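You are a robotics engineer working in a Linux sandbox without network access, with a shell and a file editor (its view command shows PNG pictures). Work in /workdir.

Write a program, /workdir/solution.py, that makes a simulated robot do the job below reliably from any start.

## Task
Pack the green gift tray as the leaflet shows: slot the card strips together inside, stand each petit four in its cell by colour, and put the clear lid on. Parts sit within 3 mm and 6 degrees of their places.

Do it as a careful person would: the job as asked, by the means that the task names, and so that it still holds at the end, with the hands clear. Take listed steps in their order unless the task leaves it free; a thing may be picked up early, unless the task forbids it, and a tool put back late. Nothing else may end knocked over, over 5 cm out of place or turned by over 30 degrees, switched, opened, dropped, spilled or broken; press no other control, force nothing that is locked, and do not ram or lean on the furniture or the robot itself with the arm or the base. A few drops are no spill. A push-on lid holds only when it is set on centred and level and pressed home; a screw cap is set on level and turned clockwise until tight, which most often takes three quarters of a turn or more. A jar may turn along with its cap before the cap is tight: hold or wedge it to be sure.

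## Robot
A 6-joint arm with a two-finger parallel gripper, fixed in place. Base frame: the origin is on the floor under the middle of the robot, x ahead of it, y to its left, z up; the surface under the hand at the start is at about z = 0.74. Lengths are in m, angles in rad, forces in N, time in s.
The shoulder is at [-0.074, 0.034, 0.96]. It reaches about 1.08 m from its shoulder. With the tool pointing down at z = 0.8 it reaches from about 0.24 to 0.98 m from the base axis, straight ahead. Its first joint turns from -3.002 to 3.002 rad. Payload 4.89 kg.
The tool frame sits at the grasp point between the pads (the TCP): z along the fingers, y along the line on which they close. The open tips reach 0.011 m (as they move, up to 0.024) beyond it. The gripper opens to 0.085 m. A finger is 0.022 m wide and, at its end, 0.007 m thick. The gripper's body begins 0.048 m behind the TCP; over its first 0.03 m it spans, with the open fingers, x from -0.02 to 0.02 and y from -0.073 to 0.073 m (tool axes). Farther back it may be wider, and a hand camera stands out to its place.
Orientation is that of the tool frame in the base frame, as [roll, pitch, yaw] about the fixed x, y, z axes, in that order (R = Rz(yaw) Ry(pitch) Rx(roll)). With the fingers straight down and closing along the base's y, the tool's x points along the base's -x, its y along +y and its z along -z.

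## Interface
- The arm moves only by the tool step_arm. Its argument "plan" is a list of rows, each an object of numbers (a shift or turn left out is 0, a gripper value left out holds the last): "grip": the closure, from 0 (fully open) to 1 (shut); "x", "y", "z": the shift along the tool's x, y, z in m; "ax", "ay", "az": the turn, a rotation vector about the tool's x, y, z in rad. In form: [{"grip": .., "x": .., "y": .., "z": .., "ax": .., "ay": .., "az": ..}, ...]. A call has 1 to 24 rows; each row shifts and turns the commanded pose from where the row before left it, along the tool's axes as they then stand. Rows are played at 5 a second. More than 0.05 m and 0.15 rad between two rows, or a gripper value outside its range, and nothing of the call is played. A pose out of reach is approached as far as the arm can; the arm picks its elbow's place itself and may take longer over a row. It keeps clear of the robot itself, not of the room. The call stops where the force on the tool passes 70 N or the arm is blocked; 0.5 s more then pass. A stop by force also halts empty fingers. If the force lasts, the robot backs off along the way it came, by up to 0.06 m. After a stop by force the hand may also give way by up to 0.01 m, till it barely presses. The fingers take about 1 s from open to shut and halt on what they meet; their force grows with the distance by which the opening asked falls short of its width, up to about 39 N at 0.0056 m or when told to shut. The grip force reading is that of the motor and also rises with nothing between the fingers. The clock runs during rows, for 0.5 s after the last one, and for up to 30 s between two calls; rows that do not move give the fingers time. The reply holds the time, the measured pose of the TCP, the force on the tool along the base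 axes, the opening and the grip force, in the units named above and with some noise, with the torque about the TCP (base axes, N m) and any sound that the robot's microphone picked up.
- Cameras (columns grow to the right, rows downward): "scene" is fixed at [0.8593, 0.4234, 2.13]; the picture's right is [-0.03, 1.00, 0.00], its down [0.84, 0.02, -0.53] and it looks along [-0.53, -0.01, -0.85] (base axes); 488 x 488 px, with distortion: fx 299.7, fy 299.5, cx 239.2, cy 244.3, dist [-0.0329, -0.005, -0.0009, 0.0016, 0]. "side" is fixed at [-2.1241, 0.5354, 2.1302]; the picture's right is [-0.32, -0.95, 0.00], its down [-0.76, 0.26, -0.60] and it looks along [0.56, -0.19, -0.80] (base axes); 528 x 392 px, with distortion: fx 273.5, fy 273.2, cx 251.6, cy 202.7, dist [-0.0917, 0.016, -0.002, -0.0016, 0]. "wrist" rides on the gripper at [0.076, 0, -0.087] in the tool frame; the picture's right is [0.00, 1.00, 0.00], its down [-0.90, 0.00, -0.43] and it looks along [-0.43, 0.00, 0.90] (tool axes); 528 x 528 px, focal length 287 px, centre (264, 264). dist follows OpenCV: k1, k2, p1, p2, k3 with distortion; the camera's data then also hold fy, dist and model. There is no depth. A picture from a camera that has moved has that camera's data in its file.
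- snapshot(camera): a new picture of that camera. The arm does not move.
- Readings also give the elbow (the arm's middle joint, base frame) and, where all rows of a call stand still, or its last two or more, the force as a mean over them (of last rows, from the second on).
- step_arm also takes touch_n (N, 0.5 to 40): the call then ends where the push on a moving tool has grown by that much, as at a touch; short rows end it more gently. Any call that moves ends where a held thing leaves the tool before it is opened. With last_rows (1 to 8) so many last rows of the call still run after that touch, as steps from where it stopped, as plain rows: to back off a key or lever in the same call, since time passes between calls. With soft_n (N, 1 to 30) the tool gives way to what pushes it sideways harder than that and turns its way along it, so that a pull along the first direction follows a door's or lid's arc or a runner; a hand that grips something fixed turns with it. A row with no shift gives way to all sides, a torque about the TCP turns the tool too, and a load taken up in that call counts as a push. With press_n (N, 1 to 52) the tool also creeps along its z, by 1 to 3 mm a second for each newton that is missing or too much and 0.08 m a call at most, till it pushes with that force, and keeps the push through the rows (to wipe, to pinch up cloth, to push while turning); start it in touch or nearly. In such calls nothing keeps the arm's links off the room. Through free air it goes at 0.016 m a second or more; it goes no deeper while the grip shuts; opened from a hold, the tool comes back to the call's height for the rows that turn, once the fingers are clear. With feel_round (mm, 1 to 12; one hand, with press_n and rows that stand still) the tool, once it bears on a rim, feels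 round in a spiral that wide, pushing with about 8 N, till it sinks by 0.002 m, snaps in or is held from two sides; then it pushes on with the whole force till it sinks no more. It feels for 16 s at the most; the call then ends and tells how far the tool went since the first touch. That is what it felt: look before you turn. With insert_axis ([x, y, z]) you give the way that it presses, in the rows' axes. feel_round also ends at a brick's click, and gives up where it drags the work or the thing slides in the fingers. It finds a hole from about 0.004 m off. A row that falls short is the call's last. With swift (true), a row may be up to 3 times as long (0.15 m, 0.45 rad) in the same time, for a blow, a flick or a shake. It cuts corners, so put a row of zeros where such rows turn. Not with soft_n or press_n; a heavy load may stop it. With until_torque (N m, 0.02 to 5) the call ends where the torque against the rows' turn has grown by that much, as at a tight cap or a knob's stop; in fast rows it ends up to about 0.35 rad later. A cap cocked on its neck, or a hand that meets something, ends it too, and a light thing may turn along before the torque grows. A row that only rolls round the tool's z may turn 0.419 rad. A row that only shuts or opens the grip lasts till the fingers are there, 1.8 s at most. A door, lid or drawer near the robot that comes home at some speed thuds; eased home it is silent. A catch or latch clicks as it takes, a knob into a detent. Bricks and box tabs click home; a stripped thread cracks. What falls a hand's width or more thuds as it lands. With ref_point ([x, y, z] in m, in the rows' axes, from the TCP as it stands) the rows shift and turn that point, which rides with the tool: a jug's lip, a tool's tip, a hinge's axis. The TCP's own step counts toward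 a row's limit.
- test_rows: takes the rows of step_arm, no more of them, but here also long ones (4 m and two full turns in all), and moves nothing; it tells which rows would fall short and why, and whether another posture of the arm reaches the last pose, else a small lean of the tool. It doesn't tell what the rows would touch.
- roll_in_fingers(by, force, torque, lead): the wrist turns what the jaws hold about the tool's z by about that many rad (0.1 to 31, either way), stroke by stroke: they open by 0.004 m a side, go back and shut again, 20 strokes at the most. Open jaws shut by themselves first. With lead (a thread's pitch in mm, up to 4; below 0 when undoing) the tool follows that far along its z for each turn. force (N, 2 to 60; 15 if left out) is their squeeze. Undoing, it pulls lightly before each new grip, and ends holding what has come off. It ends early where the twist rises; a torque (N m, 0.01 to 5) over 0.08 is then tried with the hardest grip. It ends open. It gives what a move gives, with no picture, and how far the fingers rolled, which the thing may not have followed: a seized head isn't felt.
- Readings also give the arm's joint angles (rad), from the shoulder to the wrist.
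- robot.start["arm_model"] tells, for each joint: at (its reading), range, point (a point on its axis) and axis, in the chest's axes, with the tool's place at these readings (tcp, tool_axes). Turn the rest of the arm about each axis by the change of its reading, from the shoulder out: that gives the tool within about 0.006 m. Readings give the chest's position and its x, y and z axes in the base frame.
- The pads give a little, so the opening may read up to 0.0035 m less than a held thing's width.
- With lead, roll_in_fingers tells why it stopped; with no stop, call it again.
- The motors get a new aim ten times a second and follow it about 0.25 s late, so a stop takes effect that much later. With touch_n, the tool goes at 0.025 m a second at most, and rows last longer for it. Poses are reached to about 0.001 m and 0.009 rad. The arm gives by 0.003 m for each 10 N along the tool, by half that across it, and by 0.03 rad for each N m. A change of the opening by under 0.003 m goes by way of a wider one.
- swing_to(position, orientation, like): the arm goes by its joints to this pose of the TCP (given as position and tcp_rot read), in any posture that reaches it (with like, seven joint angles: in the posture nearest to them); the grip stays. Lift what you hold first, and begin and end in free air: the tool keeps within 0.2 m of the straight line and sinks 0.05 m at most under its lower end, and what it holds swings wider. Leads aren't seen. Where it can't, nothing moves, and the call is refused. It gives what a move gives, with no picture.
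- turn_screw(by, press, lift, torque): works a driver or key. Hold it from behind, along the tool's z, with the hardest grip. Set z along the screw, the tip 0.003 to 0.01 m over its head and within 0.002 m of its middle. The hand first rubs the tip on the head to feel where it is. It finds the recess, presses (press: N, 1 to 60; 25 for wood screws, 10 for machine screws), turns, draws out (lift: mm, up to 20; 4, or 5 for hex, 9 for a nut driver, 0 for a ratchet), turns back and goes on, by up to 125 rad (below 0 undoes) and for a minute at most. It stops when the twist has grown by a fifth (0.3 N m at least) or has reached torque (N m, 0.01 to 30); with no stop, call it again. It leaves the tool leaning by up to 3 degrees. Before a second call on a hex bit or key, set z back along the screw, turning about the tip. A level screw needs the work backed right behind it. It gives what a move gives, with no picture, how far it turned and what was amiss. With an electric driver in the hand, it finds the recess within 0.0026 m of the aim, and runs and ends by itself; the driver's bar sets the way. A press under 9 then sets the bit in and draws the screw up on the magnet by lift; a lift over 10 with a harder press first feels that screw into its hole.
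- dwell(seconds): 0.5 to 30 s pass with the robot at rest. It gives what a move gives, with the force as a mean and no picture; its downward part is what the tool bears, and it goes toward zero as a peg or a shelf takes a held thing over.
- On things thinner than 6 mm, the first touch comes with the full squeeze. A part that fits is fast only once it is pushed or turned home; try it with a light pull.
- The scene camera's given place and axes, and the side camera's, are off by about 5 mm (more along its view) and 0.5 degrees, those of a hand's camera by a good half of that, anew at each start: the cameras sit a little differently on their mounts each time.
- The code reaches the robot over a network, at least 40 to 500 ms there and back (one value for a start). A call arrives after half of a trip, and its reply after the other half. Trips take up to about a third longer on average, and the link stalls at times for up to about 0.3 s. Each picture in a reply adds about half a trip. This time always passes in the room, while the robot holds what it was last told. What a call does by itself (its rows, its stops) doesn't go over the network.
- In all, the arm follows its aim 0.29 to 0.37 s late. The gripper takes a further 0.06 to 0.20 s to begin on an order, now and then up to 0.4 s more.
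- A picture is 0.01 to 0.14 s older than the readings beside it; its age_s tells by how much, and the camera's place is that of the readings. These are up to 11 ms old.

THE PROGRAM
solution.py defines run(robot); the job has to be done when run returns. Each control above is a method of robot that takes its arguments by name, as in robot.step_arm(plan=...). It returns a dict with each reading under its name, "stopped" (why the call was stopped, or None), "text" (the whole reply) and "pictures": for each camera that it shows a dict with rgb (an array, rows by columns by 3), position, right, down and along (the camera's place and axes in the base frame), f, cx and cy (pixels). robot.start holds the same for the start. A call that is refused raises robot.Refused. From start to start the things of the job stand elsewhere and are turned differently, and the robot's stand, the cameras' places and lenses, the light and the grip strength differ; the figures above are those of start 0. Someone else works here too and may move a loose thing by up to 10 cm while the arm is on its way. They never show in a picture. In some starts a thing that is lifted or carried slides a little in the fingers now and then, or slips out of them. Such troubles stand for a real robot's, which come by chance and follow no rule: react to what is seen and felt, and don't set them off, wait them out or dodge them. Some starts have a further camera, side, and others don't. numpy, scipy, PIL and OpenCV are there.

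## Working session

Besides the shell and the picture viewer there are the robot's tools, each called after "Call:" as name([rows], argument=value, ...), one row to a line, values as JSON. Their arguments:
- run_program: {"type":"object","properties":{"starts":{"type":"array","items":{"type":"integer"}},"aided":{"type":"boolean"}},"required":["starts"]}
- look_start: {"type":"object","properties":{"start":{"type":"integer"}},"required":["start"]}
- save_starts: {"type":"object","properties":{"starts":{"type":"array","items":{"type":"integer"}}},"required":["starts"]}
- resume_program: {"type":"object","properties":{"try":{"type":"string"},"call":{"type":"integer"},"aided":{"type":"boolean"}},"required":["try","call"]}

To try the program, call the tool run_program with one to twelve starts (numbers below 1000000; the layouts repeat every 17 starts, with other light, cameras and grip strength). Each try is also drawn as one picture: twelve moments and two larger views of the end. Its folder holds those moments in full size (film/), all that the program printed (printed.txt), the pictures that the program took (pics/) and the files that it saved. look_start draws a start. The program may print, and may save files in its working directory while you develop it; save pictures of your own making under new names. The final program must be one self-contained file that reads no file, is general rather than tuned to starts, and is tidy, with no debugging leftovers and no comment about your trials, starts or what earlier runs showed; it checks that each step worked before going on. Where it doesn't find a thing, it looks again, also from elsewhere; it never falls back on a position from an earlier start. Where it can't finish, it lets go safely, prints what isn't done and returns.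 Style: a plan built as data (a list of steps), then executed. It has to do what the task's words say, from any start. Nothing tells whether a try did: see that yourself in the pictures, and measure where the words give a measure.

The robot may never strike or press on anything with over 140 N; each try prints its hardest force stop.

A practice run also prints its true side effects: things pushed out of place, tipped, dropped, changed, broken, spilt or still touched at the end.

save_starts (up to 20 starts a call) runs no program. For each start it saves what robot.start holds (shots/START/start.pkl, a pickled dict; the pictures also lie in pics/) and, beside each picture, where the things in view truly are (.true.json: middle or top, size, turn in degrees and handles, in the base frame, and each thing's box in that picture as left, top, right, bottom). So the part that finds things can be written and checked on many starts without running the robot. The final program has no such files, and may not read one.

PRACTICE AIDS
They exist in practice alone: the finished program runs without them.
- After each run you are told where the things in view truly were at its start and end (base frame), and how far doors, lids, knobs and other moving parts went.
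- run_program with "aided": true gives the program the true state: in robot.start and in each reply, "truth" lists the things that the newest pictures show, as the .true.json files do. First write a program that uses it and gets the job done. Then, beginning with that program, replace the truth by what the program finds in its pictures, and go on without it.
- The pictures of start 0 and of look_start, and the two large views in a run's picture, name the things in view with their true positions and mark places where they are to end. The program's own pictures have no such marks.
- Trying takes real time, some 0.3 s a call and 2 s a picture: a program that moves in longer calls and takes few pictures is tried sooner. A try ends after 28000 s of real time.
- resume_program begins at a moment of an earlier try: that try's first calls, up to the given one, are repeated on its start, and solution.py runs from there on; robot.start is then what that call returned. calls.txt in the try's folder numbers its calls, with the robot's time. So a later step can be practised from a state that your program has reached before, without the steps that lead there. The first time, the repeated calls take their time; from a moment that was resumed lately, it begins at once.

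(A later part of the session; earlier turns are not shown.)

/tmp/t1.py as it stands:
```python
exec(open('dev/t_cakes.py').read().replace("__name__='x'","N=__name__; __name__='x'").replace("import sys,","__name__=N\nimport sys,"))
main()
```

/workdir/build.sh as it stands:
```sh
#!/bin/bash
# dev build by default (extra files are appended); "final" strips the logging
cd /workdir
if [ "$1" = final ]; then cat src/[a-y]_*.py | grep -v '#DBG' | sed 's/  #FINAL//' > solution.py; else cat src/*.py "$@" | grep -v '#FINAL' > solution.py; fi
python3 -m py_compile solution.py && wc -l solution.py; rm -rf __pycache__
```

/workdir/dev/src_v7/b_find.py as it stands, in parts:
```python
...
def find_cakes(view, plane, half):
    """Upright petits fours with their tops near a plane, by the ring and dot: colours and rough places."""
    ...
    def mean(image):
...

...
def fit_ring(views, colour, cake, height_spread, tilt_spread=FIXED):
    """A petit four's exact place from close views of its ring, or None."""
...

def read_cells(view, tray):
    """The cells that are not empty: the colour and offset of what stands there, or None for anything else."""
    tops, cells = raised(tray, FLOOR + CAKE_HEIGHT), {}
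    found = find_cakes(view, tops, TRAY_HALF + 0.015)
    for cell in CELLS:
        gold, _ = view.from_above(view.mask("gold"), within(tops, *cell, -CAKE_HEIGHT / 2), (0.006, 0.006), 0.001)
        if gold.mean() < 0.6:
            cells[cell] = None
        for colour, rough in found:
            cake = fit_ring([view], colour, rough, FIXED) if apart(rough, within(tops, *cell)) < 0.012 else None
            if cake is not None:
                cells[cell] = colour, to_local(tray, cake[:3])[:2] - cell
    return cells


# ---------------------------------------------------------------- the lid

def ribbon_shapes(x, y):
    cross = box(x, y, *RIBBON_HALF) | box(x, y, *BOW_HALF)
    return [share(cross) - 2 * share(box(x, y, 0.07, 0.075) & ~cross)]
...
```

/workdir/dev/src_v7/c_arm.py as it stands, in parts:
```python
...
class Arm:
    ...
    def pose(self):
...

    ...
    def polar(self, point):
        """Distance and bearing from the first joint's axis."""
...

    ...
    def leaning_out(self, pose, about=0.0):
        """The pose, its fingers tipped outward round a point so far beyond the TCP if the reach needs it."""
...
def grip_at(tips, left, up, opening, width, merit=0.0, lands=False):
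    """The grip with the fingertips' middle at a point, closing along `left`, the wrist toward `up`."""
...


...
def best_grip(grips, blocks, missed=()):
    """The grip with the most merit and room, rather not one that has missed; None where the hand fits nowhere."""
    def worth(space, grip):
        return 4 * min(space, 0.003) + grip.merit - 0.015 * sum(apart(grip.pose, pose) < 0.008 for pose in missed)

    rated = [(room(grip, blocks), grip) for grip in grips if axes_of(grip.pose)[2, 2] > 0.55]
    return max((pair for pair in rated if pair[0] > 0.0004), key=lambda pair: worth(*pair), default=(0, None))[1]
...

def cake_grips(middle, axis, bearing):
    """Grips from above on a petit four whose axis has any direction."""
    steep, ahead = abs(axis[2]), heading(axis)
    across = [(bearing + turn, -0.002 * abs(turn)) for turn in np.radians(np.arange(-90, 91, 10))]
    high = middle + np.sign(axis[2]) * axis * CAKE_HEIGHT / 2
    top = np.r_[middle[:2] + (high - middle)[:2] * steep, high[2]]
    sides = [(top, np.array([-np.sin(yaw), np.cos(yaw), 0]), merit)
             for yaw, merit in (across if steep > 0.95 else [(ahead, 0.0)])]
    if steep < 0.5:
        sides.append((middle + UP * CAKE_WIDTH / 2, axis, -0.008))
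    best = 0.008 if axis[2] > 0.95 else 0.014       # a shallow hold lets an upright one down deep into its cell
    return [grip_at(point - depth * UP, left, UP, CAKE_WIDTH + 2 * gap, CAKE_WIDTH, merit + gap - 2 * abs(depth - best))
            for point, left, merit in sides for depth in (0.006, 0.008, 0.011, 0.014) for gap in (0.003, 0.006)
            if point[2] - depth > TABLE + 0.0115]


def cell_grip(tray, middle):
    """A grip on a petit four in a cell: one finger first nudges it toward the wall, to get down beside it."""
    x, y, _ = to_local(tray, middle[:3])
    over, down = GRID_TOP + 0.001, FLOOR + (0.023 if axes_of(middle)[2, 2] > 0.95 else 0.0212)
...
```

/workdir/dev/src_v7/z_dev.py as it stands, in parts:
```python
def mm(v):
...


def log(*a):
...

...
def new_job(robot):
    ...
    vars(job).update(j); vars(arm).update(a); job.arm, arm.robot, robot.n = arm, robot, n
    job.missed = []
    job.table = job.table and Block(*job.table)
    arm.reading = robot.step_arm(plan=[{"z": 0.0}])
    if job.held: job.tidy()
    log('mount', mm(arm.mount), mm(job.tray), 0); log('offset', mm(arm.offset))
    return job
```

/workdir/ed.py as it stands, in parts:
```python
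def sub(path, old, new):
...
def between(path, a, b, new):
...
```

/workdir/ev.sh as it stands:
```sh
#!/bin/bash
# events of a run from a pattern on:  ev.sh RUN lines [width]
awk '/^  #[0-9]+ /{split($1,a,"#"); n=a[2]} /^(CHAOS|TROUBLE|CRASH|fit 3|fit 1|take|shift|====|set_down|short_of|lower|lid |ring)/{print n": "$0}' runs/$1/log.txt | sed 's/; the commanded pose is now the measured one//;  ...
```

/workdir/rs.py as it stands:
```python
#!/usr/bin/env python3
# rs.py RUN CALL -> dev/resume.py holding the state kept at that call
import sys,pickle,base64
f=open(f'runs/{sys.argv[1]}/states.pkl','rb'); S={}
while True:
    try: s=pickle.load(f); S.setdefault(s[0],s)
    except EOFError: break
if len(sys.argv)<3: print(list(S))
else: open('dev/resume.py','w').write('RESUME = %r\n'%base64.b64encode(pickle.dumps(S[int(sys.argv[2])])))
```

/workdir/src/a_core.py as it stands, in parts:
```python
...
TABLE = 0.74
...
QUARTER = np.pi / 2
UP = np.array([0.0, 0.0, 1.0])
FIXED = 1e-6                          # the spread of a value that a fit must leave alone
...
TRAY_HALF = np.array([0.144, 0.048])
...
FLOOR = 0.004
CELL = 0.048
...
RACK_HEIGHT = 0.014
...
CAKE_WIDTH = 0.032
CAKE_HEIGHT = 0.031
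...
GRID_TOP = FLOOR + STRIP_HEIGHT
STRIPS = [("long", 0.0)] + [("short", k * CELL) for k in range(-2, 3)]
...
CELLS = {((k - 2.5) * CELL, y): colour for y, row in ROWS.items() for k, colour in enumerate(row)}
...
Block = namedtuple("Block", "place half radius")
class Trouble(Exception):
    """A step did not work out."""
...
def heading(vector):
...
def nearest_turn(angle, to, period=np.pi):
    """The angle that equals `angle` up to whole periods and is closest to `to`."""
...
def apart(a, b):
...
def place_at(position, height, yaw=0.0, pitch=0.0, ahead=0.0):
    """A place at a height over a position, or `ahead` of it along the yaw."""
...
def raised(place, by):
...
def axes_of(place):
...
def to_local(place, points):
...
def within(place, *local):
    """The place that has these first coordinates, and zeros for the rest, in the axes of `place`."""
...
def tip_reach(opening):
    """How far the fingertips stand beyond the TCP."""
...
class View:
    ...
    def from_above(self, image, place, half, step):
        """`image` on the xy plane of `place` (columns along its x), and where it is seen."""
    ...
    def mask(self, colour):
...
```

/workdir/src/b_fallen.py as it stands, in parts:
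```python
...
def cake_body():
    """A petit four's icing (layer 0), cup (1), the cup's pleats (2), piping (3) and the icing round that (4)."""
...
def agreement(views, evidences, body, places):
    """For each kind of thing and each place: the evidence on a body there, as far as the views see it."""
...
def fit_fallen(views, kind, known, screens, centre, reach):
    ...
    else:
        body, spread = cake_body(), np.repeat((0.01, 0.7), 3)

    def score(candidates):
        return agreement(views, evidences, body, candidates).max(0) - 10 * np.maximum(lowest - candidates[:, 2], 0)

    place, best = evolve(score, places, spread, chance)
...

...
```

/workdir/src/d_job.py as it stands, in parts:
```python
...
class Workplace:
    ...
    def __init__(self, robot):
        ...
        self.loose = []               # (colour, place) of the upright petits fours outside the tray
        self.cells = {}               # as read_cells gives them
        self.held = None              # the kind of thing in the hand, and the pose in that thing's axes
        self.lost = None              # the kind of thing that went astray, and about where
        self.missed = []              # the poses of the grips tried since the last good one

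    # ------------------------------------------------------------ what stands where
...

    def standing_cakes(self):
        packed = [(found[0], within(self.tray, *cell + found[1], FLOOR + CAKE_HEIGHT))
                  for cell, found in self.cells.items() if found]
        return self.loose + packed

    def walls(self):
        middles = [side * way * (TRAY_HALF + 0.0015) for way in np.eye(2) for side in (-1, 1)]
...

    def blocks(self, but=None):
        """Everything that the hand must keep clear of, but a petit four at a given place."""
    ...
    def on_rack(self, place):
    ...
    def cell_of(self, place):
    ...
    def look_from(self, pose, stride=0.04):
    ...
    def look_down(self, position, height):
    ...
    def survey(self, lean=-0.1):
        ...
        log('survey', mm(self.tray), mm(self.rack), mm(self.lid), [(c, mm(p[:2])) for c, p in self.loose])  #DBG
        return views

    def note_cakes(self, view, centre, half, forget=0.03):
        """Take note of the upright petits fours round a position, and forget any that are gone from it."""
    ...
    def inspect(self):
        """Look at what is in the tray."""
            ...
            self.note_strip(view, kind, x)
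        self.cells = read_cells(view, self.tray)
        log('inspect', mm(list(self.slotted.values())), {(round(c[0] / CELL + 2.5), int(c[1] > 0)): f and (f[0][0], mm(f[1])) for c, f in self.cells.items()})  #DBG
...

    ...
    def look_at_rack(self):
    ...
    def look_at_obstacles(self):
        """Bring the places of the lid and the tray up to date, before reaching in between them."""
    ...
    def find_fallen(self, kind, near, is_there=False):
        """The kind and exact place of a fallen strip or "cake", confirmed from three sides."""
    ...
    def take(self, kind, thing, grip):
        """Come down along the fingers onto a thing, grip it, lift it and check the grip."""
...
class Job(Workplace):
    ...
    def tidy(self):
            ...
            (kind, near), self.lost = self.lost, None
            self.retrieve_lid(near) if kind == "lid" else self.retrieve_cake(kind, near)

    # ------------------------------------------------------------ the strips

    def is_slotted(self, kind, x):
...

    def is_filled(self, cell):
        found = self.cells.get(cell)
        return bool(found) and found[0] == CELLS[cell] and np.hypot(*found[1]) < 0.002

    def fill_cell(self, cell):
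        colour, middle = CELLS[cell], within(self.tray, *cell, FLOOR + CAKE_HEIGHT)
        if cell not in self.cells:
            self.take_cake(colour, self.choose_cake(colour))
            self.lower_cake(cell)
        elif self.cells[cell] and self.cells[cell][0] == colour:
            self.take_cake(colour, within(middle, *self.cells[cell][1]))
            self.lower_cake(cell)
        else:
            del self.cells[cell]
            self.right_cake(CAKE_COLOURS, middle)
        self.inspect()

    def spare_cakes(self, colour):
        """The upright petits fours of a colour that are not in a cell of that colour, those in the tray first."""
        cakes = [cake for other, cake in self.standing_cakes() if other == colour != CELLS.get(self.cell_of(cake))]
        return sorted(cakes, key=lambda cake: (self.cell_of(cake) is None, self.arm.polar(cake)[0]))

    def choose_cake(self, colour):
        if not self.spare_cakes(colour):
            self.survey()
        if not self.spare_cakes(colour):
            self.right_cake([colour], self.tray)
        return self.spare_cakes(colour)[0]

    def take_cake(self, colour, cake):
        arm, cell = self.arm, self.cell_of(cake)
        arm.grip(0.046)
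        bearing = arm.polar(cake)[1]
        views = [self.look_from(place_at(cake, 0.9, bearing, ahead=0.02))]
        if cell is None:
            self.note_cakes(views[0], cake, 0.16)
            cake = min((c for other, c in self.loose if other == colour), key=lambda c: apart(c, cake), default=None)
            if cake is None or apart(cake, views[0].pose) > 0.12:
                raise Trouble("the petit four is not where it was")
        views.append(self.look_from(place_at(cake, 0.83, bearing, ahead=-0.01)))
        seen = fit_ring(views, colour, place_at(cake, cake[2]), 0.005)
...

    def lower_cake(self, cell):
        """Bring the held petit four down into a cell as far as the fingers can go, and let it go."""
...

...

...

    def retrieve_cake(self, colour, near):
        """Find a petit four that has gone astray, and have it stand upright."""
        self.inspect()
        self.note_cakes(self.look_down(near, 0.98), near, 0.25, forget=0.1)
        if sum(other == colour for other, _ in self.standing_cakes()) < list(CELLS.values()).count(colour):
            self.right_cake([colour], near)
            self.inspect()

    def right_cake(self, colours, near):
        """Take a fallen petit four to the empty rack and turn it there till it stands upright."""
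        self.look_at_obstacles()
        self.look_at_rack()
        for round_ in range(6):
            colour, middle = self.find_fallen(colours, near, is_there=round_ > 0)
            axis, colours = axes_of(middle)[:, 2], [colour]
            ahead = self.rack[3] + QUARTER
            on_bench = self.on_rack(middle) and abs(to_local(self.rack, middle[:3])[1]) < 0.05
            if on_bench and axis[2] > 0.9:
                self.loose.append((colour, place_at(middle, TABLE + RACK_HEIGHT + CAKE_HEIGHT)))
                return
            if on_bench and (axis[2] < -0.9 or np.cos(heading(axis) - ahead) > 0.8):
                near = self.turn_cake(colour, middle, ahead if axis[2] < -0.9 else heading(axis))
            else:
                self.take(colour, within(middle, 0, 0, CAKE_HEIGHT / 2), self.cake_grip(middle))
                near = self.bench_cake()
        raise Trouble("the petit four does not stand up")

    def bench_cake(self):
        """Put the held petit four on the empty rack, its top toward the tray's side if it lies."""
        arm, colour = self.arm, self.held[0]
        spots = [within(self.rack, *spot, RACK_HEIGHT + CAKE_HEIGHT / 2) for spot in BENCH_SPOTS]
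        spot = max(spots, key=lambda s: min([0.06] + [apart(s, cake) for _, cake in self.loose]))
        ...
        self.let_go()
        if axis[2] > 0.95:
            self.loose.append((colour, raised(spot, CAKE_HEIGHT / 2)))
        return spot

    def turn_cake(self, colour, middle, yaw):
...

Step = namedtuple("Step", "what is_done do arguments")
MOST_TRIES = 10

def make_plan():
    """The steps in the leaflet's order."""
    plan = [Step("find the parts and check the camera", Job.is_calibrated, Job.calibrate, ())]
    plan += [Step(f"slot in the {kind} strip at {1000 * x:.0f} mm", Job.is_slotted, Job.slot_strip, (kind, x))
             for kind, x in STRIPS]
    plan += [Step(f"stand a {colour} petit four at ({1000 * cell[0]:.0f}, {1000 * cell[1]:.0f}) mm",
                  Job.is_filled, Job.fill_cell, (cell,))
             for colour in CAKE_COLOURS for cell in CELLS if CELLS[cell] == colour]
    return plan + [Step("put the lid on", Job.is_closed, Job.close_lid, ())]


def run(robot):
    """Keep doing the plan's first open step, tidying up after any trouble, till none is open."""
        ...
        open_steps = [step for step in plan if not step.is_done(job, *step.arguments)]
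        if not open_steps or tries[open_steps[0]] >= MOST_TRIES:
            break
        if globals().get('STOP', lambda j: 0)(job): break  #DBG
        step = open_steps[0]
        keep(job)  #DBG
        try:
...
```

```bash
cd /workdir && cat > /tmp/e2.py <<'EOF'
import sys; sys.path.insert(0,'/workdir')
from ed import *
# cells: packed / cluttered
between('b', "def read_cells(view, tray):", "# ---------------------------------------------------------------- the lid", '''def read_cells(view, tray):
    """The cells that look empty, and those with the right petit four upright in their middle."""
    tops, empty, packed = raised(tray, FLOOR + CAKE_HEIGHT), set(), set()
    found = find_cakes(view, tops, TRAY_HALF + 0.015)
    for cell, wanted in CELLS.items():
        middle = within(tops, *cell)
        gold, _ = view.from_above(view.mask("gold"), raised(middle, -CAKE_HEIGHT / 2), (0.006, 0.006), 0.001)
        cakes = [(colour, fit_ring([view], colour, rough, FIXED))
                 for colour, rough in found if apart(rough, middle) < 0.012]
        cakes = [(colour, apart(cake, middle)) for colour, cake in cakes if cake is not None]
        log('  cell', round(cell[0] / CELL + 2.5), int(cell[1] > 0), [(c, mm(d)) for c, d in cakes], round(float(gold.mean()), 2)) if (cakes and cakes[0][1] > 0.0012) or (not cakes and gold.mean() < 0.9) else 0  #DBG
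        if any(colour == wanted and off < 0.002 for colour, off in cakes):
            packed.add(cell)
        elif not cakes and gold.mean() > 0.6:
            empty.add(cell)
    return empty, packed


''')
sub('d', "        self.cells = {}               # as read_cells gives them\n", "        self.empty, self.packed = set(), set()          # cells\n")
between('d', "    def standing_cakes(self):", "    def walls(self):", '''    def standing_cakes(self):
        return self.loose + [(CELLS[cell], within(self.tray, *cell, FLOOR + CAKE_HEIGHT)) for cell in self.packed]

''')
between('d', "        self.cells = read_cells(view, self.tray)", "        return view\n", '''        self.empty, self.packed = read_cells(view, self.tray)
        log('inspect', mm(list(self.slotted.values())), 'packed', len(self.packed), 'other', [(round(c[0] / CELL + 2.5), int(c[1] > 0)) for c in CELLS if c not in self.empty | self.packed])  #DBG
''')
sub('d', '''            self.retrieve_lid(near) if kind == "lid" else self.retrieve_cake(kind, near)
''', '''            self.retrieve_lid(near) if kind == "lid" else self.retrieve_cake(kind, near)
        if self.slotted:
            self.inspect()
''')
between('d', "    def is_filled(self, cell):", "    def lower_cake(self, cell):", '''    def is_filled(self, cell):
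        return cell in self.packed

    def fill_cell(self, cell):
        if cell not in self.empty:
            self.right_cake(within(self.tray, *cell))
            self.inspect()
        if cell in self.empty:
            self.take_cake(CELLS[cell], self.choose_cake(CELLS[cell]))
            self.lower_cake(cell)
            self.inspect()

    def spare_cakes(self, colour):
        return [cake for other, cake in self.loose if other == colour]

    def choose_cake(self, colour):
        """A petit four of a colour: rather none that was just missed, rather one on the rack, else the nearest."""
        for search in (self.survey, lambda: self.right_cake(self.tray)):
            if not self.spare_cakes(colour):
                search()
        if not self.spare_cakes(colour):
            raise Trouble(f"no {colour} petit four is at hand")
        return min(self.spare_cakes(colour), key=lambda cake: (
            sum(apart(cake, pose) < 0.02 for pose in self.missed), not self.on_rack(cake), self.arm.polar(cake)[0]))

    def take_cake(self, colour, cake):
        arm, bearing = self.arm, self.arm.polar(cake)[1]
        arm.grip(0.046)
        view = self.look_from(place_at(cake, 0.9, bearing, ahead=0.02))
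        self.note_cakes(view, cake, 0.16)
        cake = min(self.spare_cakes(colour), key=lambda other: apart(other, cake), default=None)
        if cake is None or apart(cake, view.pose) > 0.12:
            raise Trouble("the petit four is not where it was")
        seen = fit_ring([view, self.look_from(place_at(cake, 0.83, bearing, ahead=-0.01))], colour, place_at(cake, cake[2]), 0.005)
        log('ring', colour, None if seen is None else mm(seen[:3]), fit_ring.last)  #DBG
        if seen is None:
            self.loose = [other for other in self.loose if other[1] is not cake]
            self.lost = colour, cake
            raise Trouble("the petit four is not clearly seen")
        grip = self.cake_grip(raised(seen, -CAKE_HEIGHT / 2))
        self.take(colour, place_at(seen, seen[2], grip.pose[3]), grip)
        self.loose = [other for other in self.loose if apart(other[1], seen) > 0.02]

    def cake_grip(self, middle):
        arm = self.arm
        grips = [grip._replace(pose=arm.leaning_out(grip.pose, tip_reach(grip.width)))
                 for grip in cake_grips(middle[:3], axes_of(middle)[:, 2], arm.polar(middle)[1])]
        grip = best_grip(grips, self.blocks(but=middle), self.missed)
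        in_cell = self.cell_of(middle) and middle[2] < TABLE + GRID_TOP - 0.005
        if in_cell and (grip is None or len(self.missed) % 3 == 2):
            return cell_grip(self.tray, middle)
        if grip is None:
            self.missed.append(middle)
            raise Trouble("there is no room to grip the petit four")
        return grip

''')
between('d', "    def retrieve_cake(self, colour, near):", "    def bench_cake(self):", '''    def retrieve_cake(self, colour, near):
        """Find a petit four that has gone astray, and have it stand upright."""
        packed = self.packed
        self.inspect()
        self.packed |= packed         # the stray one may lie on top of these
        self.note_cakes(self.look_down(near, 0.98), near, 0.25, forget=0.1)
        if sum(other == colour for other, _ in self.standing_cakes()) < list(CELLS.values()).count(colour):
            self.right_cake(near)

    def right_cake(self, near):
        """Take a fallen petit four to the empty rack and turn it there till it stands upright."""
        self.look_at_obstacles()
        self.look_at_rack()
        for round_ in range(6):
            colour, middle = self.find_fallen("cake", near, is_there=round_ > 0)
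            axis, ahead = axes_of(middle)[:, 2], self.rack[3] + QUARTER
            on_bench = self.on_rack(middle) and abs(to_local(self.rack, middle[:3])[1]) < 0.05
            if on_bench and axis[2] > 0.9:
                self.loose.append((colour, place_at(middle, TABLE + RACK_HEIGHT + CAKE_HEIGHT)))
                return
            if on_bench and (axis[2] < -0.9 or np.cos(heading(axis) - ahead) > 0.8):
                near = self.turn_cake(colour, middle, ahead if axis[2] < -0.9 else heading(axis))
                continue
            self.loose.append(("fallen", place_at(middle, middle[2] + CAKE_WIDTH / 2)))
            grip = self.cake_grip(middle)         # without room for one, it stays noted as being in the way
            self.loose.pop()
            self.take(colour, within(middle, 0, 0, CAKE_HEIGHT / 2), grip)
            near = self.bench_cake()
        raise Trouble("the petit four does not stand up")

''')
sub('d', '''        if axis[2] > 0.95:
            self.loose.append((colour, raised(spot, CAKE_HEIGHT / 2)))
        return spot
''', '''        self.lost = colour, spot
        return spot
''')
sub('d', '''            if on_bench and axis[2] > 0.9:
''', '''            self.lost = None
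            if on_bench and axis[2] > 0.9:
''')
between('c', "def cake_grips(middle, axis, bearing):", "def cell_grip(", '''def cake_grips(middle, axis, bearing):
    """Grips from above on a petit four whose axis has any direction: on its sides or, if it lies, on its ends."""
    steep, high = abs(axis[2]), axis * np.sign(axis[2]) * CAKE_HEIGHT / 2
    top = middle + high * (steep, steep, 1)
    best = 0.008 if axis[2] > 0.95 or steep < 0.3 else 0.014    # a shallow hold lets it down deep into its cell
    yaws = bearing + np.radians(np.arange(-90, 91, 10)) if steep > 0.95 else [heading(axis)]
    for yaw, depth, gap in product(yaws, (0.004, 0.006, 0.008, 0.011, 0.014), (0.003, 0.006)):
        if depth > 0.005 or axis[2] < 0.95:
            merit = gap - 2 * abs(depth - best) - 0.002 * abs(nearest_turn(yaw - bearing, 0))
            left = np.cross(UP, axes_of(place_at(top, 0, nearest_turn(yaw, bearing)))[:, 0])
            yield grip_at(top - depth * UP, left, UP, CAKE_WIDTH + 2 * gap, CAKE_WIDTH, merit)
    if steep < 0.7:
        left, up = axis * np.sign(np.sin(heading(axis) - bearing)), (UP - axis * axis[2]) / np.sqrt(1 - steep ** 2)
        for depth, gap in product((0.005, 0.007, 0.01), (0.002, 0.004, 0.006)):
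            yield grip_at(middle + (CAKE_WIDTH / 2 - depth) * up, left, up, CAKE_HEIGHT + 2 * gap, CAKE_HEIGHT,
                          gap + 2 * depth - 0.03)


''')
sub('c', '''    def worth(space, grip):
        return 4 * min(space, 0.003) + grip.merit - 0.015 * sum(apart(grip.pose, pose) < 0.008 for pose in missed)
''', '''    def worth(space, grip):
        misses = sum(apart(grip.pose, pose) < 0.008 and abs(np.sin(grip.pose[3] - pose[3])) < 0.4 for pose in missed)
        return 4 * min(space, 0.003) + grip.merit - 0.015 * misses
''')
sub('d', 'Step = namedtuple("Step", "what is_done do arguments")', 'Step = namedtuple("Step", "stage what is_done do arguments")')
between('d', "def make_plan():", "def run(robot):", '''def make_plan():
    """The steps in the leaflet's order; those of one stage may be done in any order."""
    plan = [Step(0, "find the parts and check the camera", Job.is_calibrated, Job.calibrate, ())]
    plan += [Step(1 if kind == "long" else 2, f"slot in the {kind} strip at {1000 * x:.0f} mm",
                  Job.is_slotted, Job.slot_strip, (kind, x)) for kind, x in STRIPS]
    plan += [Step(3, f"stand a {colour} petit four at ({1000 * cell[0]:.0f}, {1000 * cell[1]:.0f}) mm",
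                  Job.is_filled, Job.fill_cell, (cell,))
             for colour in CAKE_COLOURS for cell in CELLS if CELLS[cell] == colour]
    return plan + [Step(4, "put the lid on", Job.is_closed, Job.close_lid, ())]


''')
sub('d', '''        if not open_steps or tries[open_steps[0]] >= MOST_TRIES:
            break
''', '''        step = min(open_steps, key=lambda step: (step.stage, tries[step]), default=None)
        if step is None or tries[step] >= MOST_TRIES:
            break
''')
sub('d', "        step = open_steps[0]\n", "")
sub('z', "    job.missed = []\n", '''    job.missed = []
    if 'cells' in j:
        job.packed = {c for c, f in job.cells.items() if f and f[0] == CELLS[c] and np.hypot(*f[1]) < 0.002}
        job.empty = set(CELLS) - set(job.cells); del job.cells
''')
EOF
python3 /tmp/e2.py && ./ev.sh 039_start12 14 170; ./ev.sh 039_start10 40 170
```

```text
192: TROUBLE stopped in row 7: the held thing left the tool
192: ==== tidy
204: lid [225.5, 378.1, 783.4, -733.0, 0.0, 0.0] [225.4, 378.1, 783.4, -750.7, 0.0, 0.0]
215: fit 3 brown [347.9, 532.5, 756.2] [-103.0, -71.0, 57.0] up [-0.69, 0.7, 0.18] 0.108
222: fit 3 brown [347.8, 532.2, 757.6] [48.0, -0.0, -79.0] up [-0.74, 0.65, 0.19] 0.104
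225: take brown [354.8, 540.0, 787.3, -728.0, 0.0, 0.0] 0.042 left 9.2
225: TROUBLE the fingers met something on the way down
225: ==== tidy
226: ==== stand a brown petit four at (-24, 24) mm
233: lid [225.4, 378.1, 783.4, -733.0, 0.0, 0.0] [225.6, 378.2, 783.4, -749.9, 0.0, 0.0]
244: fit 3 brown [348.6, 531.6, 754.5] [44.0, -18.0, -83.0] up [-0.71, 0.69, 0.12] 0.111
251: fit 3 brown [349.2, 531.9, 758.3] [-57.0, -83.0, 15.0] up [-0.74, 0.66, 0.12] 0.104
254: take brown [355.8, 539.3, 787.3, -728.8, 0.0, 0.0] 0.042 left 8.8
254: TROUBLE the fingers met something on the way down
309: fit 3 brown [17.0, 933.3, 760.0] [0.0, 0.0, 0.0] up [0.0, 0.0, 1.0] 0.0
317: fit 1 brown [205.8, 420.4, 756.8] [58.0, -5.0, -163.0] up [-0.2, 0.23, -0.95] 0.014
317: TROUBLE what has fallen is nowhere to be seen
317: ==== tidy
317: ==== stand a brown petit four at (-120, -24) mm
323: ring brown [-49.5, 968.2, 771.1] 1.0
326: take brown [-48.7, 961.0, 785.0, 1683.4, -320.0, -0.0] 0.044 left 0.0
332: lower 0.0 drop 11.6
336: ==== stand a brown petit four at (24, -24) mm
343: lid [203.0, 404.0, 783.4, -785.4, 0.0, 0.0] [203.0, 403.6, 783.4, -783.3, -0.0, 0.0]
354: fit 3 pink [176.1, 414.2, 793.8] [-115.0, 51.0, -167.0] up [0.52, 0.59, -0.62] 0.062
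361: fit 3 pink [202.9, 401.1, 787.4] [3.0, 11.0, -90.0] up [-0.05, 1.0, 0.01] 0.051
368: fit 3 pink [202.4, 406.5, 781.5] [-83.0, -23.0, 105.0] up [-0.95, -0.22, -0.24] 0.044
368: fit 3 brown [335.8, 542.0, 770.8] [88.0, 78.0, -42.0] up [-0.64, 0.75, 0.16] 0.030
376: fit 1 pink [229.7, 380.9, 754.2] [53.0, 9.0, 94.0] up [0.79, -0.61, -0.07] 0.088
383: fit 3 pink [208.2, 401.7, 782.5] [-32.0, -60.0, 70.0] up [-0.75, -0.63, 0.17] 0.049
383: fit 1 pink [232.0, 424.6, 758.7] [-172.0, -64.0, 92.0] up [-0.17, 0.99, -0.01] 0.062
390: fit 3 pink [201.3, 404.7, 785.9] [71.0, -83.0, -67.0] up [-1.0, -0.06, 0.05] 0.049
390: fit 1 brown [339.3, 552.6, 768.5] [-145.0, -3.0, -1.0] up [0.05, 0.01, 1.0] 0.046
390: TROUBLE what has fallen is nowhere to be seen
390: ==== tidy
390: ==== stand a brown petit four at (24, -24) mm
405: lid [203.0, 404.0, 783.4, -785.4, 0.0, 0.0] [202.9, 403.7, 783.4, -783.4, -0.0, -0.0]
416: fit 3 brown [335.5, 540.2, 766.4] [60.0, 71.0, -67.0] up [-0.6, 0.79, 0.13] 0.029
424: fit 1 brown [338.3, 549.1, 778.1] [142.0, 3.0, 0.0] up [-0.04, 0.04, 1.0] 0.041
424: TROUBLE what has fallen is nowhere to be seen
424: ==== tidy
424: ==== stand a brown petit four at (24, -24) mm
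438: lid [203.0, 404.0, 783.4, -785.4, 0.0, 0.0] [203.1, 403.7, 783.4, -783.7, -0.0, 0.0]
449: fit 3 brown [336.1, 540.1, 765.2] [58.0, 67.0, -64.0] up [-0.55, 0.82, 0.18] 0.036
457: fit 1 brown [338.1, 552.0, 768.8] [-143.0, 3.0, 7.0] up [-0.12, 0.06, 0.99] 0.055
465: fit 3 brown [335.5, 540.2, 768.0] [-175.0, 63.0, -121.0] up [0.54, -0.81, -0.23] 0.006
465: fit 1 brown [204.7, 417.8, 756.7] [76.0, -15.0, -170.0] up [-0.11, 0.3, -0.95] 0.014
465: TROUBLE what has fallen is nowhere to be seen
465: ==== tidy
465: ==== stand a brown petit four at (24, -24) mm
480: lid [203.0, 404.0, 783.4, -785.4, 0.0, 0.0] [202.9, 403.7, 783.4, -783.4, 0.0, 0.0]
491: fit 3 brown [336.2, 539.4, 765.6] [-139.0, -31.0, 82.0] up [-0.59, 0.8, 0.11] 0.037
499: fit 1 brown [338.5, 548.2, 779.2] [131.0, 1.0, -3.0] up [-0.06, -0.02, 1.0] 0.039
499: TROUBLE what has fallen is nowhere to be seen
```

```bash
cd /workdir && ./rs.py 039_start12 192 && cat > dev/x_one.py <<'EOF'
MOST_TRIES = 3
_N = []
def STOP(job):
    _N.append(len(job.slotted) + len(job.packed))
    return _N[-1] > _N[0] or len(_N) > 8
EOF
./build.sh dev/resume.py dev/x_one.py; cat ev.sh
```

```text
1904 solution.py
#!/bin/bash
# events of a run from a pattern on:  ev.sh RUN lines [width]
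awk '/^  #[0-9]+ /{split($1,a,"#"); n=a[2]} /^(CHAOS|TROUBLE|CRASH|fit 3|fit 1|take|shift|====|set_down|short_of|lower|lid |ring)/{print n": "$0}' runs/$1/log.txt | sed 's/; the commanded pose is now the measured one//; s/\(0\.[0-9][0-9][0-9]\)[0-9]*/\1/g' | cut -c1-${3:-130} | tail -${2:-40}
```

Call:
resume_program(try="039_start12", call=192, aided=true)

```text
start 12: the program crashed; ended at 518 s after 34 calls; force stops 0; side effects: gift strip is still touched; picture: runs/041_start12/film.png
truly, at the start (base frame, m): green gift tray middle [0.343, 0.482, 0.752], turned -42.0 degrees; long card strip middle [0.559, 0.211, 0.759], turned 47.0 degrees; short card strip middle [0.419, 0.245, 0.759], turned 47.0 degrees; short card strip middle [0.449, 0.218, 0.759], turned 47.0 degrees; short card strip middle [0.515, 0.348, 0.759], turned 47.0 degrees; short card strip middle [0.544, 0.32, 0.759], turned 47.0 degrees; brown chocolate petit four middle [-0.056, 0.714, 0.757], turned -77.0 degrees; pink raspberry petit four middle [0.012, 0.528, 0.757], turned 87.0 degrees; green pistachio petit four middle [0.073, 0.556, 0.761], turned 125.0 degrees; brown chocolate petit four middle [0.053, 0.689, 0.761], turned -45.0 degrees; pink raspberry petit four middle [0.095, 0.647, 0.761], turned -45.0 degrees; green pistachio petit four middle [0.138, 0.605, 0.761], turned -45.0 degrees; green pistachio petit four middle [0.18, 0.647, 0.761], turned -45.0 degrees; pink raspberry petit four middle [0.138, 0.689, 0.761], turned -45.0 degrees; brown chocolate petit four middle [0.089, 0.876, 0.757], turned 58.0 degrees; green pistachio petit four middle [0.223, 0.689, 0.761], turned -45.0 degrees
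truly, at the end (base frame, m): green gift tray middle [0.356, 0.496, 0.752], turned -42.0 degrees; long card strip middle [0.356, 0.497, 0.757], turned -42.0 degrees; short card strip middle [0.285, 0.56, 0.757], turned 49.0 degrees; short card strip middle [0.321, 0.528, 0.757], turned 49.0 degrees; short card strip middle [0.356, 0.496, 0.757], turned 48.0 degrees; short card strip middle [0.392, 0.464, 0.757], turned 48.0 degrees; short card strip middle [0.428, 0.432, 0.757], turned 48.0 degrees; brown chocolate petit four middle [-0.056, 0.714, 0.757], turned -77.0 degrees; pink raspberry petit four middle [0.012, 0.528, 0.757], turned 87.0 degrees; green pistachio petit four middle [0.073, 0.556, 0.761], turned 125.0 degrees; brown chocolate petit four middle [0.353, 0.532, 0.76], turned -136.0 degrees; pink raspberry petit four middle [0.095, 0.647, 0.761], turned -45.0 degrees; green pistachio petit four middle [0.138, 0.605, 0.761], turned -45.0 degrees; green pistachio petit four middle [0.18, 0.647, 0.761], turned -45.0 degrees; pink raspberry petit four middle [0.138, 0.689, 0.761], turned -45.0 degrees; brown chocolate petit four middle [0.089, 0.876, 0.757], turned 58.0 degrees
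Traceback (most recent call last):
  File "solution.py", line 1807, in run
    job, plan = new_job(robot), make_plan()  #DBG
                ~~~~~~~^^^^^^^
  File "solution.py", line 1896, in new_job
    if job.held: job.tidy()
                 ~~~~~~~~^^
  File "solution.py", line 1407, in tidy
    self.retrieve_lid(near) if kind == "lid" else self.retrieve_cake(kind, near)
                                                  ~~~~~~~~~~~~~~~~~~^^^^^^^^^^^^
  File "solution.py", line 1674, in retrieve_cake
    self.right_cake(near)
    ~~~~~~~~~~~~~~~^^^^^^
  File "solution.py", line 1694, in right_cake
    self.take(colour, within(middle, 0, 0, CAKE_HEIGHT / 2), grip)
    ~~~~~~~~~^^^^^^^^^^^^^^^^^^^^^^^^^^^^^^^^^^^^^^^^^^^^^^^^^^^^^
  File "solution.py", line 1329, in take
    raise Trouble("the fingers met something on the way down")
<run_path>.Trouble: the fingers met something on the way down
```

```bash
cd /workdir && ./ev.sh 041_start12 10 200; tail -8 runs/041_start12/log.txt | cut -c1-220; ls runs/041_start12/pics | tail -12; cat pv.py | head -30
```

```text
205: lid [225.5, 378.1, 783.4, -733.0, 0.0, 0.0] [225.5, 378.0, 783.4, -749.2, 0.0, 0.0]
216: fit 3 brown [348.5, 532.6, 760.7] [-34.0, -72.0, 170.0] up [0.68, -0.67, -0.3] 0.160
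223: fit 3 brown [347.7, 532.6, 761.6] [-136.0, 1.0, -110.0] up [0.65, -0.68, -0.34] 0.146
226: take brown [355.2, 524.8, 791.8, 764.7, 0.0, 343.5] 0.035 left 3.5
  #221 pic
  #222 t501.4 n19  [337.9, 549.4, 848.8] [-3.14, 0.004, 2.114] F [-0.9, 0.5, -0.2] T [-0.03, -0.04, -0.02] w 0.0851 0.0 mean force: [-0.01, 0.16, -0.14]
  #223 pic
fit 3 brown [347.7, 532.6, 761.6] [-136.0, 1.0, -110.0] up [0.65, -0.68, -0.34] 0.1469249472831555
  #224 t510.4 n3  [337.9, 549.4, 848.9] [-3.14, 0.004, 2.114] F [-0.2, -0.3, -0.3] T [0.0, -0.03, 0.0] w 0.0351 0.1 mean force: [0.02, 0.04, 0.11]
  #225 t515.6 n21  [361.9, 518.6, 819.5] [2.797, 0.005, -2.377] F [-0.2, -0.6, -0.6] T [0.0, 0.0, 0.02] w 0.0351 0.1 mean force: [0.41, -0.04, -0.41]
  #226 t518.3 n8 {'touch_n': 2.5} [355.4, 525.7, 795.7] [2.799, 0.005, -2.375] F [1.1, 0.0, 1.4] T [-0.01, -0.02, -0.01] w 0.0351 0.0 stopped in row 8: the force on the tool changed by as much as was asked; the commanded
take brown [355.2, 524.8, 791.8, 764.7, 0.0, 343.5] 0.035 left 3.5
253_wrist.json
253_wrist.png
255_wrist.json
255_wrist.png
258_wrist.json
258_wrist.png
261_wrist.json
261_wrist.png
263_wrist.json
263_wrist.png
266_wrist.json
266_wrist.png
#!/usr/bin/env python3
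# pv.py cols size run:call run:call-call ...   (pictures by call number) -> v/a.png
import sys,glob,re,cv2,numpy as np
def pics(run):
    F=sorted(glob.glob(f'runs/{run}/pics/*_wrist.png'),key=lambda f:int(f.split('/')[-1].split('_')[0]))[1:]
    N=[int(n) for n in re.findall(r'#(\d+) pic',open(f'runs/{run}/log.txt').read())]
    return dict(zip(N,F[len(F)-len(N):] if len(F)>=len(N) else F))
if __name__=='__main__':
  cols,size=int(sys.argv[1]),int(sys.argv[2]); ims=[]; run=None
  for a in sys.argv[3:]:
    if ':' in a: run,a=a.split(':')
    lo,hi=(list(map(int,a.split('-')))*2)[:2]
    for n,f in pics(run).items():
        if lo<=n<=hi:
            im=cv2.resize(cv2.imread(f),(size,size),interpolation=cv2.INTER_AREA if size<528 else cv2.INTER_CUBIC); cv2.putText(im,f'{run.split("start")[1]}:{n}',(4,16),0,0.55,(0,255,255),2); ims.append(im)
  while len(ims)%cols: ims.append(np.zeros_like(ims[0]))
  cv2.imwrite('v/a.png',np.vstack([np.hstack(ims[i:i+cols]) for i in range(0,len(ims),cols)]))
```

```bash
cd /workdir && ./pv.py 3 528 041_start12:218-224
```

```text
(no output)
```

View /workdir/v/a.png

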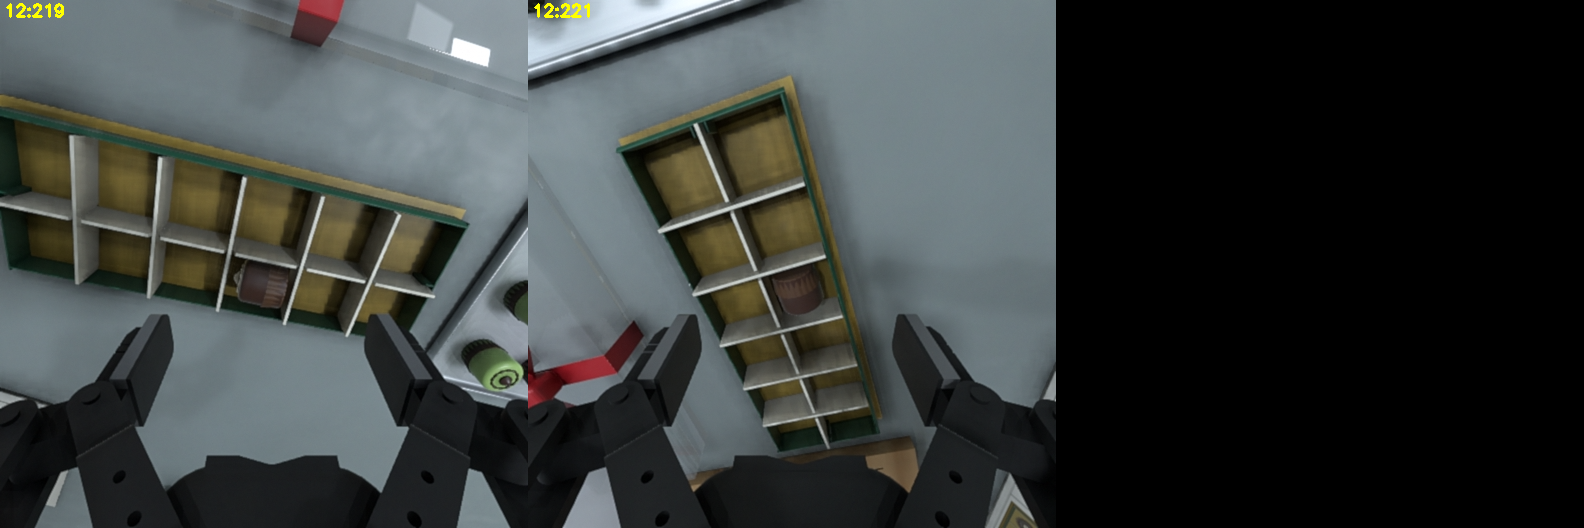

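```bash
cd /workdir && cat > /tmp/e3.py <<'EOF'
import sys; sys.path.insert(0,'/workdir')
from ed import *
sub('bf', '''        return agreement(views, evidences, body, candidates).max(0) - 10 * np.maximum(lowest - candidates[:, 2], 0)
''', '''        """The agreement, less for poses sunk in the table, and for a petit four that neither stands nor lies."""
        askew = np.abs(np.sin(2 * np.arccos(np.cos(candidates[:, 4]) * np.cos(candidates[:, 5])))) * (not is_strip)
        sunk = np.maximum(lowest - candidates[:, 2], 0)
        return agreement(views, evidences, body, candidates).max(0) * (1 - 0.2 * askew) - 10 * sunk
''')
EOF
python3 /tmp/e3.py; ./build.sh; sed -i 's/^def SETS(V).*/def SETS(V): return [(V[3:6],0.02),(V[3:6]+V[7:8],0.02)]/' dev/t_cakes.py; cat dev/t_pinch.py | head -40; cat dev/x_drops.py
```

```text
1901 solution.py
exec(open('dev/runs.py').read())
def state(run, call):
    f=open(f'runs/{run}/states.pkl','rb'); S=[]
    try:
        while 1: S.append(pickle.load(f))
    except EOFError: pass
    n,j,a=[s for s in S if s[0]<=call][-1]
    job,arm=Job.__new__(Job),Arm.__new__(Arm); vars(job).update(j); vars(arm).update(a); job.arm=arm; job.table=Block(*job.table)
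    return job
if __name__=='__main__':
  job=state('016_start4',116)
  strip=np.r_[0.5354,0.1672,0.7476,np.radians([-130,0,61])]
  B=job.blocks()
  print(mm(relative(job.rack,strip)))
  for g in list(face_grips('short',strip,1,0.3))[:30]:
    r=[room(g,[b]) for b in B]; print(mm(relative(job.rack,g.pose)), np.argmin(r), mm(min(r)), len(B))
import pickle
def true_cakes(job, near, h=1.0):
    job.arm.travel(place_at(near, h, job.arm.polar(near)[1], ahead=-0.03))
    return [t for t in job.arm.robot.snapshot(camera='wrist')['truth'] if 'petit' in t['name']]
def STOP(job):
    if len(job.slotted) < 6: return False
    if 'ran' in globals(): return True
    globals()['ran'] = 1
    arm = job.arm; rng = np.random.default_rng(int(job.tray[0] * 1e5))
    seen = []
    cells = list(CELLS); rng.shuffle(cells)
    for i, cell in enumerate(cells):
        cell = tuple(cell); colour = CELLS[cell]
        try:
            arm.rise(0.85)
            if not job.spare_cakes(colour): continue
            job.take_cake(colour, [c for c in job.spare_cakes(colour)][-1 if job.cell_of(job.spare_cakes(colour)[0]) else 0])
            if i in (0, 1, 5) and cell not in job.cells:
                job.lower_cake(cell); job.inspect(); continue
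            u = rng.random()
            if u < 0.7: target = within(job.tray, rng.uniform(-0.14, 0.14), rng.choice([-0.024, 0.024]) + rng.normal(0, 0.008))
            elif u < 0.88 and job.loose: target = job.loose[rng.integers(len(job.loose))][1] + np.r_[rng.normal(0, 0.02, 2), 0, 0, 0, 0]
            else: target = within(job.lid, rng.uniform(-0.1, 0.1), rng.uniform(-0.06, 0.06))
            if arm.polar(target)[0] > 0.85: target = within(job.tray, 0.05, 0.02)
            b = arm.polar(target)[1]; v = rng.choice([0, 0.015, 0.03])
            z = rng.choice([0.83, 0.85, 0.865]) if u < 0.7 else 0.865
            p = within(place_at(target, z, b), 0, 4 * v)
            arm.travel(p); before = true_cakes(job, target, 0.95); arm.travel(p)
            rows = [{'y': -float(v)} for _ in range(6)]; rows[2]['grip'] = 0.4
            arm.reading = arm.robot.step_arm(plan=rows); arm.aim = within(p, 0, -6 * v); job.held = None
            if arm.reading['stopped']: arm.aim = arm.pose
            arm.grip(FULL_OPENING)
            new = [t for t in true_cakes(job, target, 0.98) if colour in t['name'] and all(apart(t['centre'], s['centre']) > 0.012 or s['centre'][2] > 0.8 or colour not in s['name'] for s in before)]
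            if not new: log('lost'); continue
            t = min(new, key=lambda t: apart(t['centre'], target)); spot = np.array(t['centre']) + np.r_[rng.normal(0, 0.004, 2), 0]
            job.inspect(); job.note_cakes(job.look_down(spot, 0.98), spot, 0.25, forget=0.1)
            keep(job); n = arm.robot.n
            log('DROP', n, colour, 'v', v, 'z', z, 'in tray', mm(to_local(job.tray, np.array(t['centre']))), 'tilt', t.get('tilt', 0))
            if t.get('tilt', 0) < 5 and t['centre'][2] < 0.77: continue
            job.look_round(spot + np.r_[rng.normal(0, 0.03, 2), 0], 0.95); job.look_round(spot, 0.85); job.look_round(spot, 0.84, 0.05)
            with open('drops.pkl', 'ab') as f: pickle.dump((n, colour, t, spot), f)
        except (Trouble, arm.robot.Refused) as e:
            log('TROUBLE', e); arm.grip(0.06); job.held = None
            if arm.opening < 0.001: pass
    return True
```

```bash
cd /workdir && cat > /tmp/e4.py <<'EOF'
import sys; sys.path.insert(0,'/workdir')
from ed import *
sub('dev/t_pinch.py', "job.table=Block(*job.table)\n", '''job.table=Block(*job.table)
    if 'cells' in j:
        job.packed = {c for c, f in job.cells.items() if f}
        job.empty = set(CELLS) - set(job.cells)
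''')
EOF
python3 /tmp/e4.py; cat dev/runs.py | head -5; OMP_NUM_THREADS=1 timeout 570 python3 /tmp/t1.py
```

```text
import sys,re,json,glob,pickle,time,numpy as np,cv2
sys.path.insert(0,'.'); sys.path.insert(0,'dev')
from pv import pics
from dev_mont import mont
np.set_printoptions(suppress=True,linewidth=200)
10:279 brown cell z785 t  0 |   0.030 e 0.7 z -0.5 a  97 |   0.029 e 0.8 z -0.8 a 170
10:322 green cell z760 t 91 |   0.082 e 0.1 z -0.3 a   1 |   0.094 e 0.3 z -0.4 a   2
10:365 pink       z798 t  0 |   0.143 e 0.8 z  1.1 a   0 |   0.155 e 0.2 z  0.9 a   1
10:408 brown cell z786 t  0 |   0.029 e34.8 z -7.2 a  89 |   0.104 e 0.7 z  0.3 a   0
15:205 brown      z760 t 91 |   0.104 e 1.0 z -0.7 a   4 |   0.116 e 1.1 z -2.6 a   3
15:248 brown cell z760 t 91 |   0.115 e 0.5 z -0.2 a   2 |   0.119 e 0.3 z -0.9 a   1
15:292 pink       z763 t158 |   0.073 e 1.9 z  2.0 a   5 |   0.077 e 0.7 z -1.5 a   5
15:353 brown      z760 t 91 |   0.108 e 0.5 z -0.7 a   3 |   0.118 e 0.3 z -0.8 a   1
15:396 pink  cell z760 t 91 |   0.095 e 0.9 z -0.0 a   3 |   0.108 e 0.9 z -0.6 a   2
15:439 green      z760 t 91 |   0.043 e 0.3 z  0.5 a   2 |   0.053 e 0.4 z  0.0 a   2
16:310 pink       z802 t158 |   0.062 e 0.8 z -1.7 a   9 | b 0.036 e 1.9 z  1.2 a  76
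16:381 brown cell z760 t 91 |   0.095 e 0.6 z  0.3 a   1 |   0.107 e 0.6 z  0.1 a   1
 3:202 green cell z760 t 91 |   0.098 e 1.1 z  0.5 a   5 |   0.110 e 1.1 z  0.5 a   4
 3:245 brown      z757 t 96 |   0.123 e 1.1 z -1.2 a   7 |   0.129 e 1.0 z -1.2 a   6
 3:314 pink       z756 t 91 |   0.101 e 0.2 z  0.4 a   2 |   0.114 e 0.6 z  0.3 a   4
 3:357 green      z756 t 91 |   0.144 e 0.1 z -0.3 a   2 |   0.150 e 0.2 z  0.5 a   3
 3:400 pink       z798 t  0 |   0.164 e 0.6 z  0.9 a   1 |   0.174 e 0.8 z  1.1 a   0
 3:479 pink  cell z760 t 91 |   0.090 e 0.7 z  0.4 a   7 |   0.104 e 0.5 z  0.7 a   7
 7:201 pink       z760 t 91 |   0.120 e 0.6 z -0.4 a   1 |   0.129 e 0.5 z -0.2 a   2
 7:244 brown cell z763 t158 |   0.131 e 1.9 z -1.2 a  22 |   0.138 e 1.8 z -1.4 a  22
 7:287 pink  cell z760 t 91 |   0.076 e 0.5 z -0.8 a   4 |   0.089 e 0.7 z -1.3 a   5
 7:348 green      z760 t 91 |   0.134 e 0.3 z -0.3 a   2 |   0.134 e 0.4 z -0.2 a   2
 7:391 green      z759 t158 |   0.088 e 1.2 z  0.7 a   2 |   0.097 e 1.2 z  0.4 a   4
 7:456 brown cell z760 t 91 |   0.089 e 0.8 z  0.1 a   4 |   0.102 e 1.0 z -0.4 a   6
 8:246 pink       z756 t 91 |   0.082 e 0.4 z  0.2 a   4 |   0.075 e 0.5 z -0.2 a   4
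 8:313 pink  cell z760 t 91 |   0.110 e 0.8 z  0.4 a   6 |   0.118 e 0.5 z  0.6 a   4
 8:356 brown cell z760 t 91 |   0.102 e 1.0 z  0.1 a  11 |   0.111 e 0.5 z -0.1 a  12
 8:417 brown cell z760 t 91 |   0.099 e 0.3 z -0.3 a   4 |   0.111 e 0.6 z -0.9 a   3
209
```

```bash
cd /workdir && cat > /tmp/e5.py <<'EOF'
import sys; sys.path.insert(0,'/workdir')
from ed import *
sub('bf', '''        body, spread = cake_body(), np.repeat((0.01, 0.7), 3)
''', '''        places[:, 4:] = np.c_[np.zeros(count), chance.choice([0, 0, 0.8, QUARTER, QUARTER, QUARTER, 2.75], count)]
        body, spread = cake_body(), np.repeat((0.01, 0.7), 3)
''')
sub('z', "    if job.held: job.tidy()\n", '''    try:
        if job.held: job.tidy()
    except Trouble as e:
        log('TROUBLE', e); job.tidy()
''')
EOF
python3 /tmp/e5.py; ./build.sh; sed -i 's/^def SETS(V).*/def SETS(V): return [(V[3:6],0.04)]/' dev/t_cakes.py;  OMP_NUM_THREADS=1 timeout 570 python3 /tmp/t1.py | awk '{print}' | cut -c1-70; ./build.sh dev/resume.py dev/x_one.py
```

```text
1905 solution.py
10:279 brown cell z785 t  0 |   0.098 e 0.5 z  1.6 a   1
10:322 green cell z760 t 91 |   0.084 e 0.8 z  0.3 a   4
10:365 pink       z798 t  0 |   0.143 e 0.4 z  0.8 a   1
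10:408 brown cell z786 t  0 |   0.084 e 0.3 z -0.0 a   0
15:205 brown      z760 t 91 |   0.105 e 0.3 z -0.8 a   2
15:248 brown cell z760 t 91 |   0.115 e 0.4 z -0.2 a   2
15:292 pink       z763 t158 |   0.071 e 2.0 z  2.5 a   5
15:353 brown      z760 t 91 |   0.106 e 0.6 z -0.5 a   1
15:396 pink  cell z760 t 91 |   0.094 e 0.7 z -0.4 a   2
15:439 green      z760 t 91 | b 0.095 e40.2 z -0.5 a  64
16:310 pink       z802 t158 |   0.062 e 0.6 z -1.7 a  10
16:381 brown cell z760 t 91 |   0.094 e 1.1 z -0.1 a   3
 3:202 green cell z760 t 91 |   0.097 e 0.2 z  0.1 a   1
 3:245 brown      z757 t 96 |   0.124 e 1.1 z -1.2 a   7
 3:314 pink       z756 t 91 |   0.101 e 0.4 z  0.1 a   3
 3:357 green      z756 t 91 |   0.144 e 0.3 z -0.3 a   2
 3:400 pink       z798 t  0 |   0.165 e 0.6 z  1.0 a   0
 3:479 pink  cell z760 t 91 |   0.090 e 0.5 z  0.6 a   6
 7:201 pink       z760 t 91 |   0.120 e 0.5 z -0.1 a   2
 7:244 brown cell z763 t158 |   0.131 e 1.9 z -1.4 a  22
 7:287 pink  cell z760 t 91 |   0.077 e 0.3 z -0.7 a   4
 7:348 green      z760 t 91 |   0.133 e 0.2 z -0.5 a   2
 7:391 green      z759 t158 |   0.089 e 1.1 z  0.6 a   2
 7:456 brown cell z760 t 91 |   0.090 e 1.2 z -0.8 a   6
 8:246 pink       z756 t 91 |   0.080 e 0.6 z  0.6 a   4
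 8:313 pink  cell z760 t 91 |   0.109 e 0.3 z  0.5 a   3
 8:356 brown cell z760 t 91 |   0.102 e 1.0 z -0.3 a  16
 8:417 brown cell z760 t 91 |   0.108 e38.9 z -1.8 a  12
91
1911 solution.py
```

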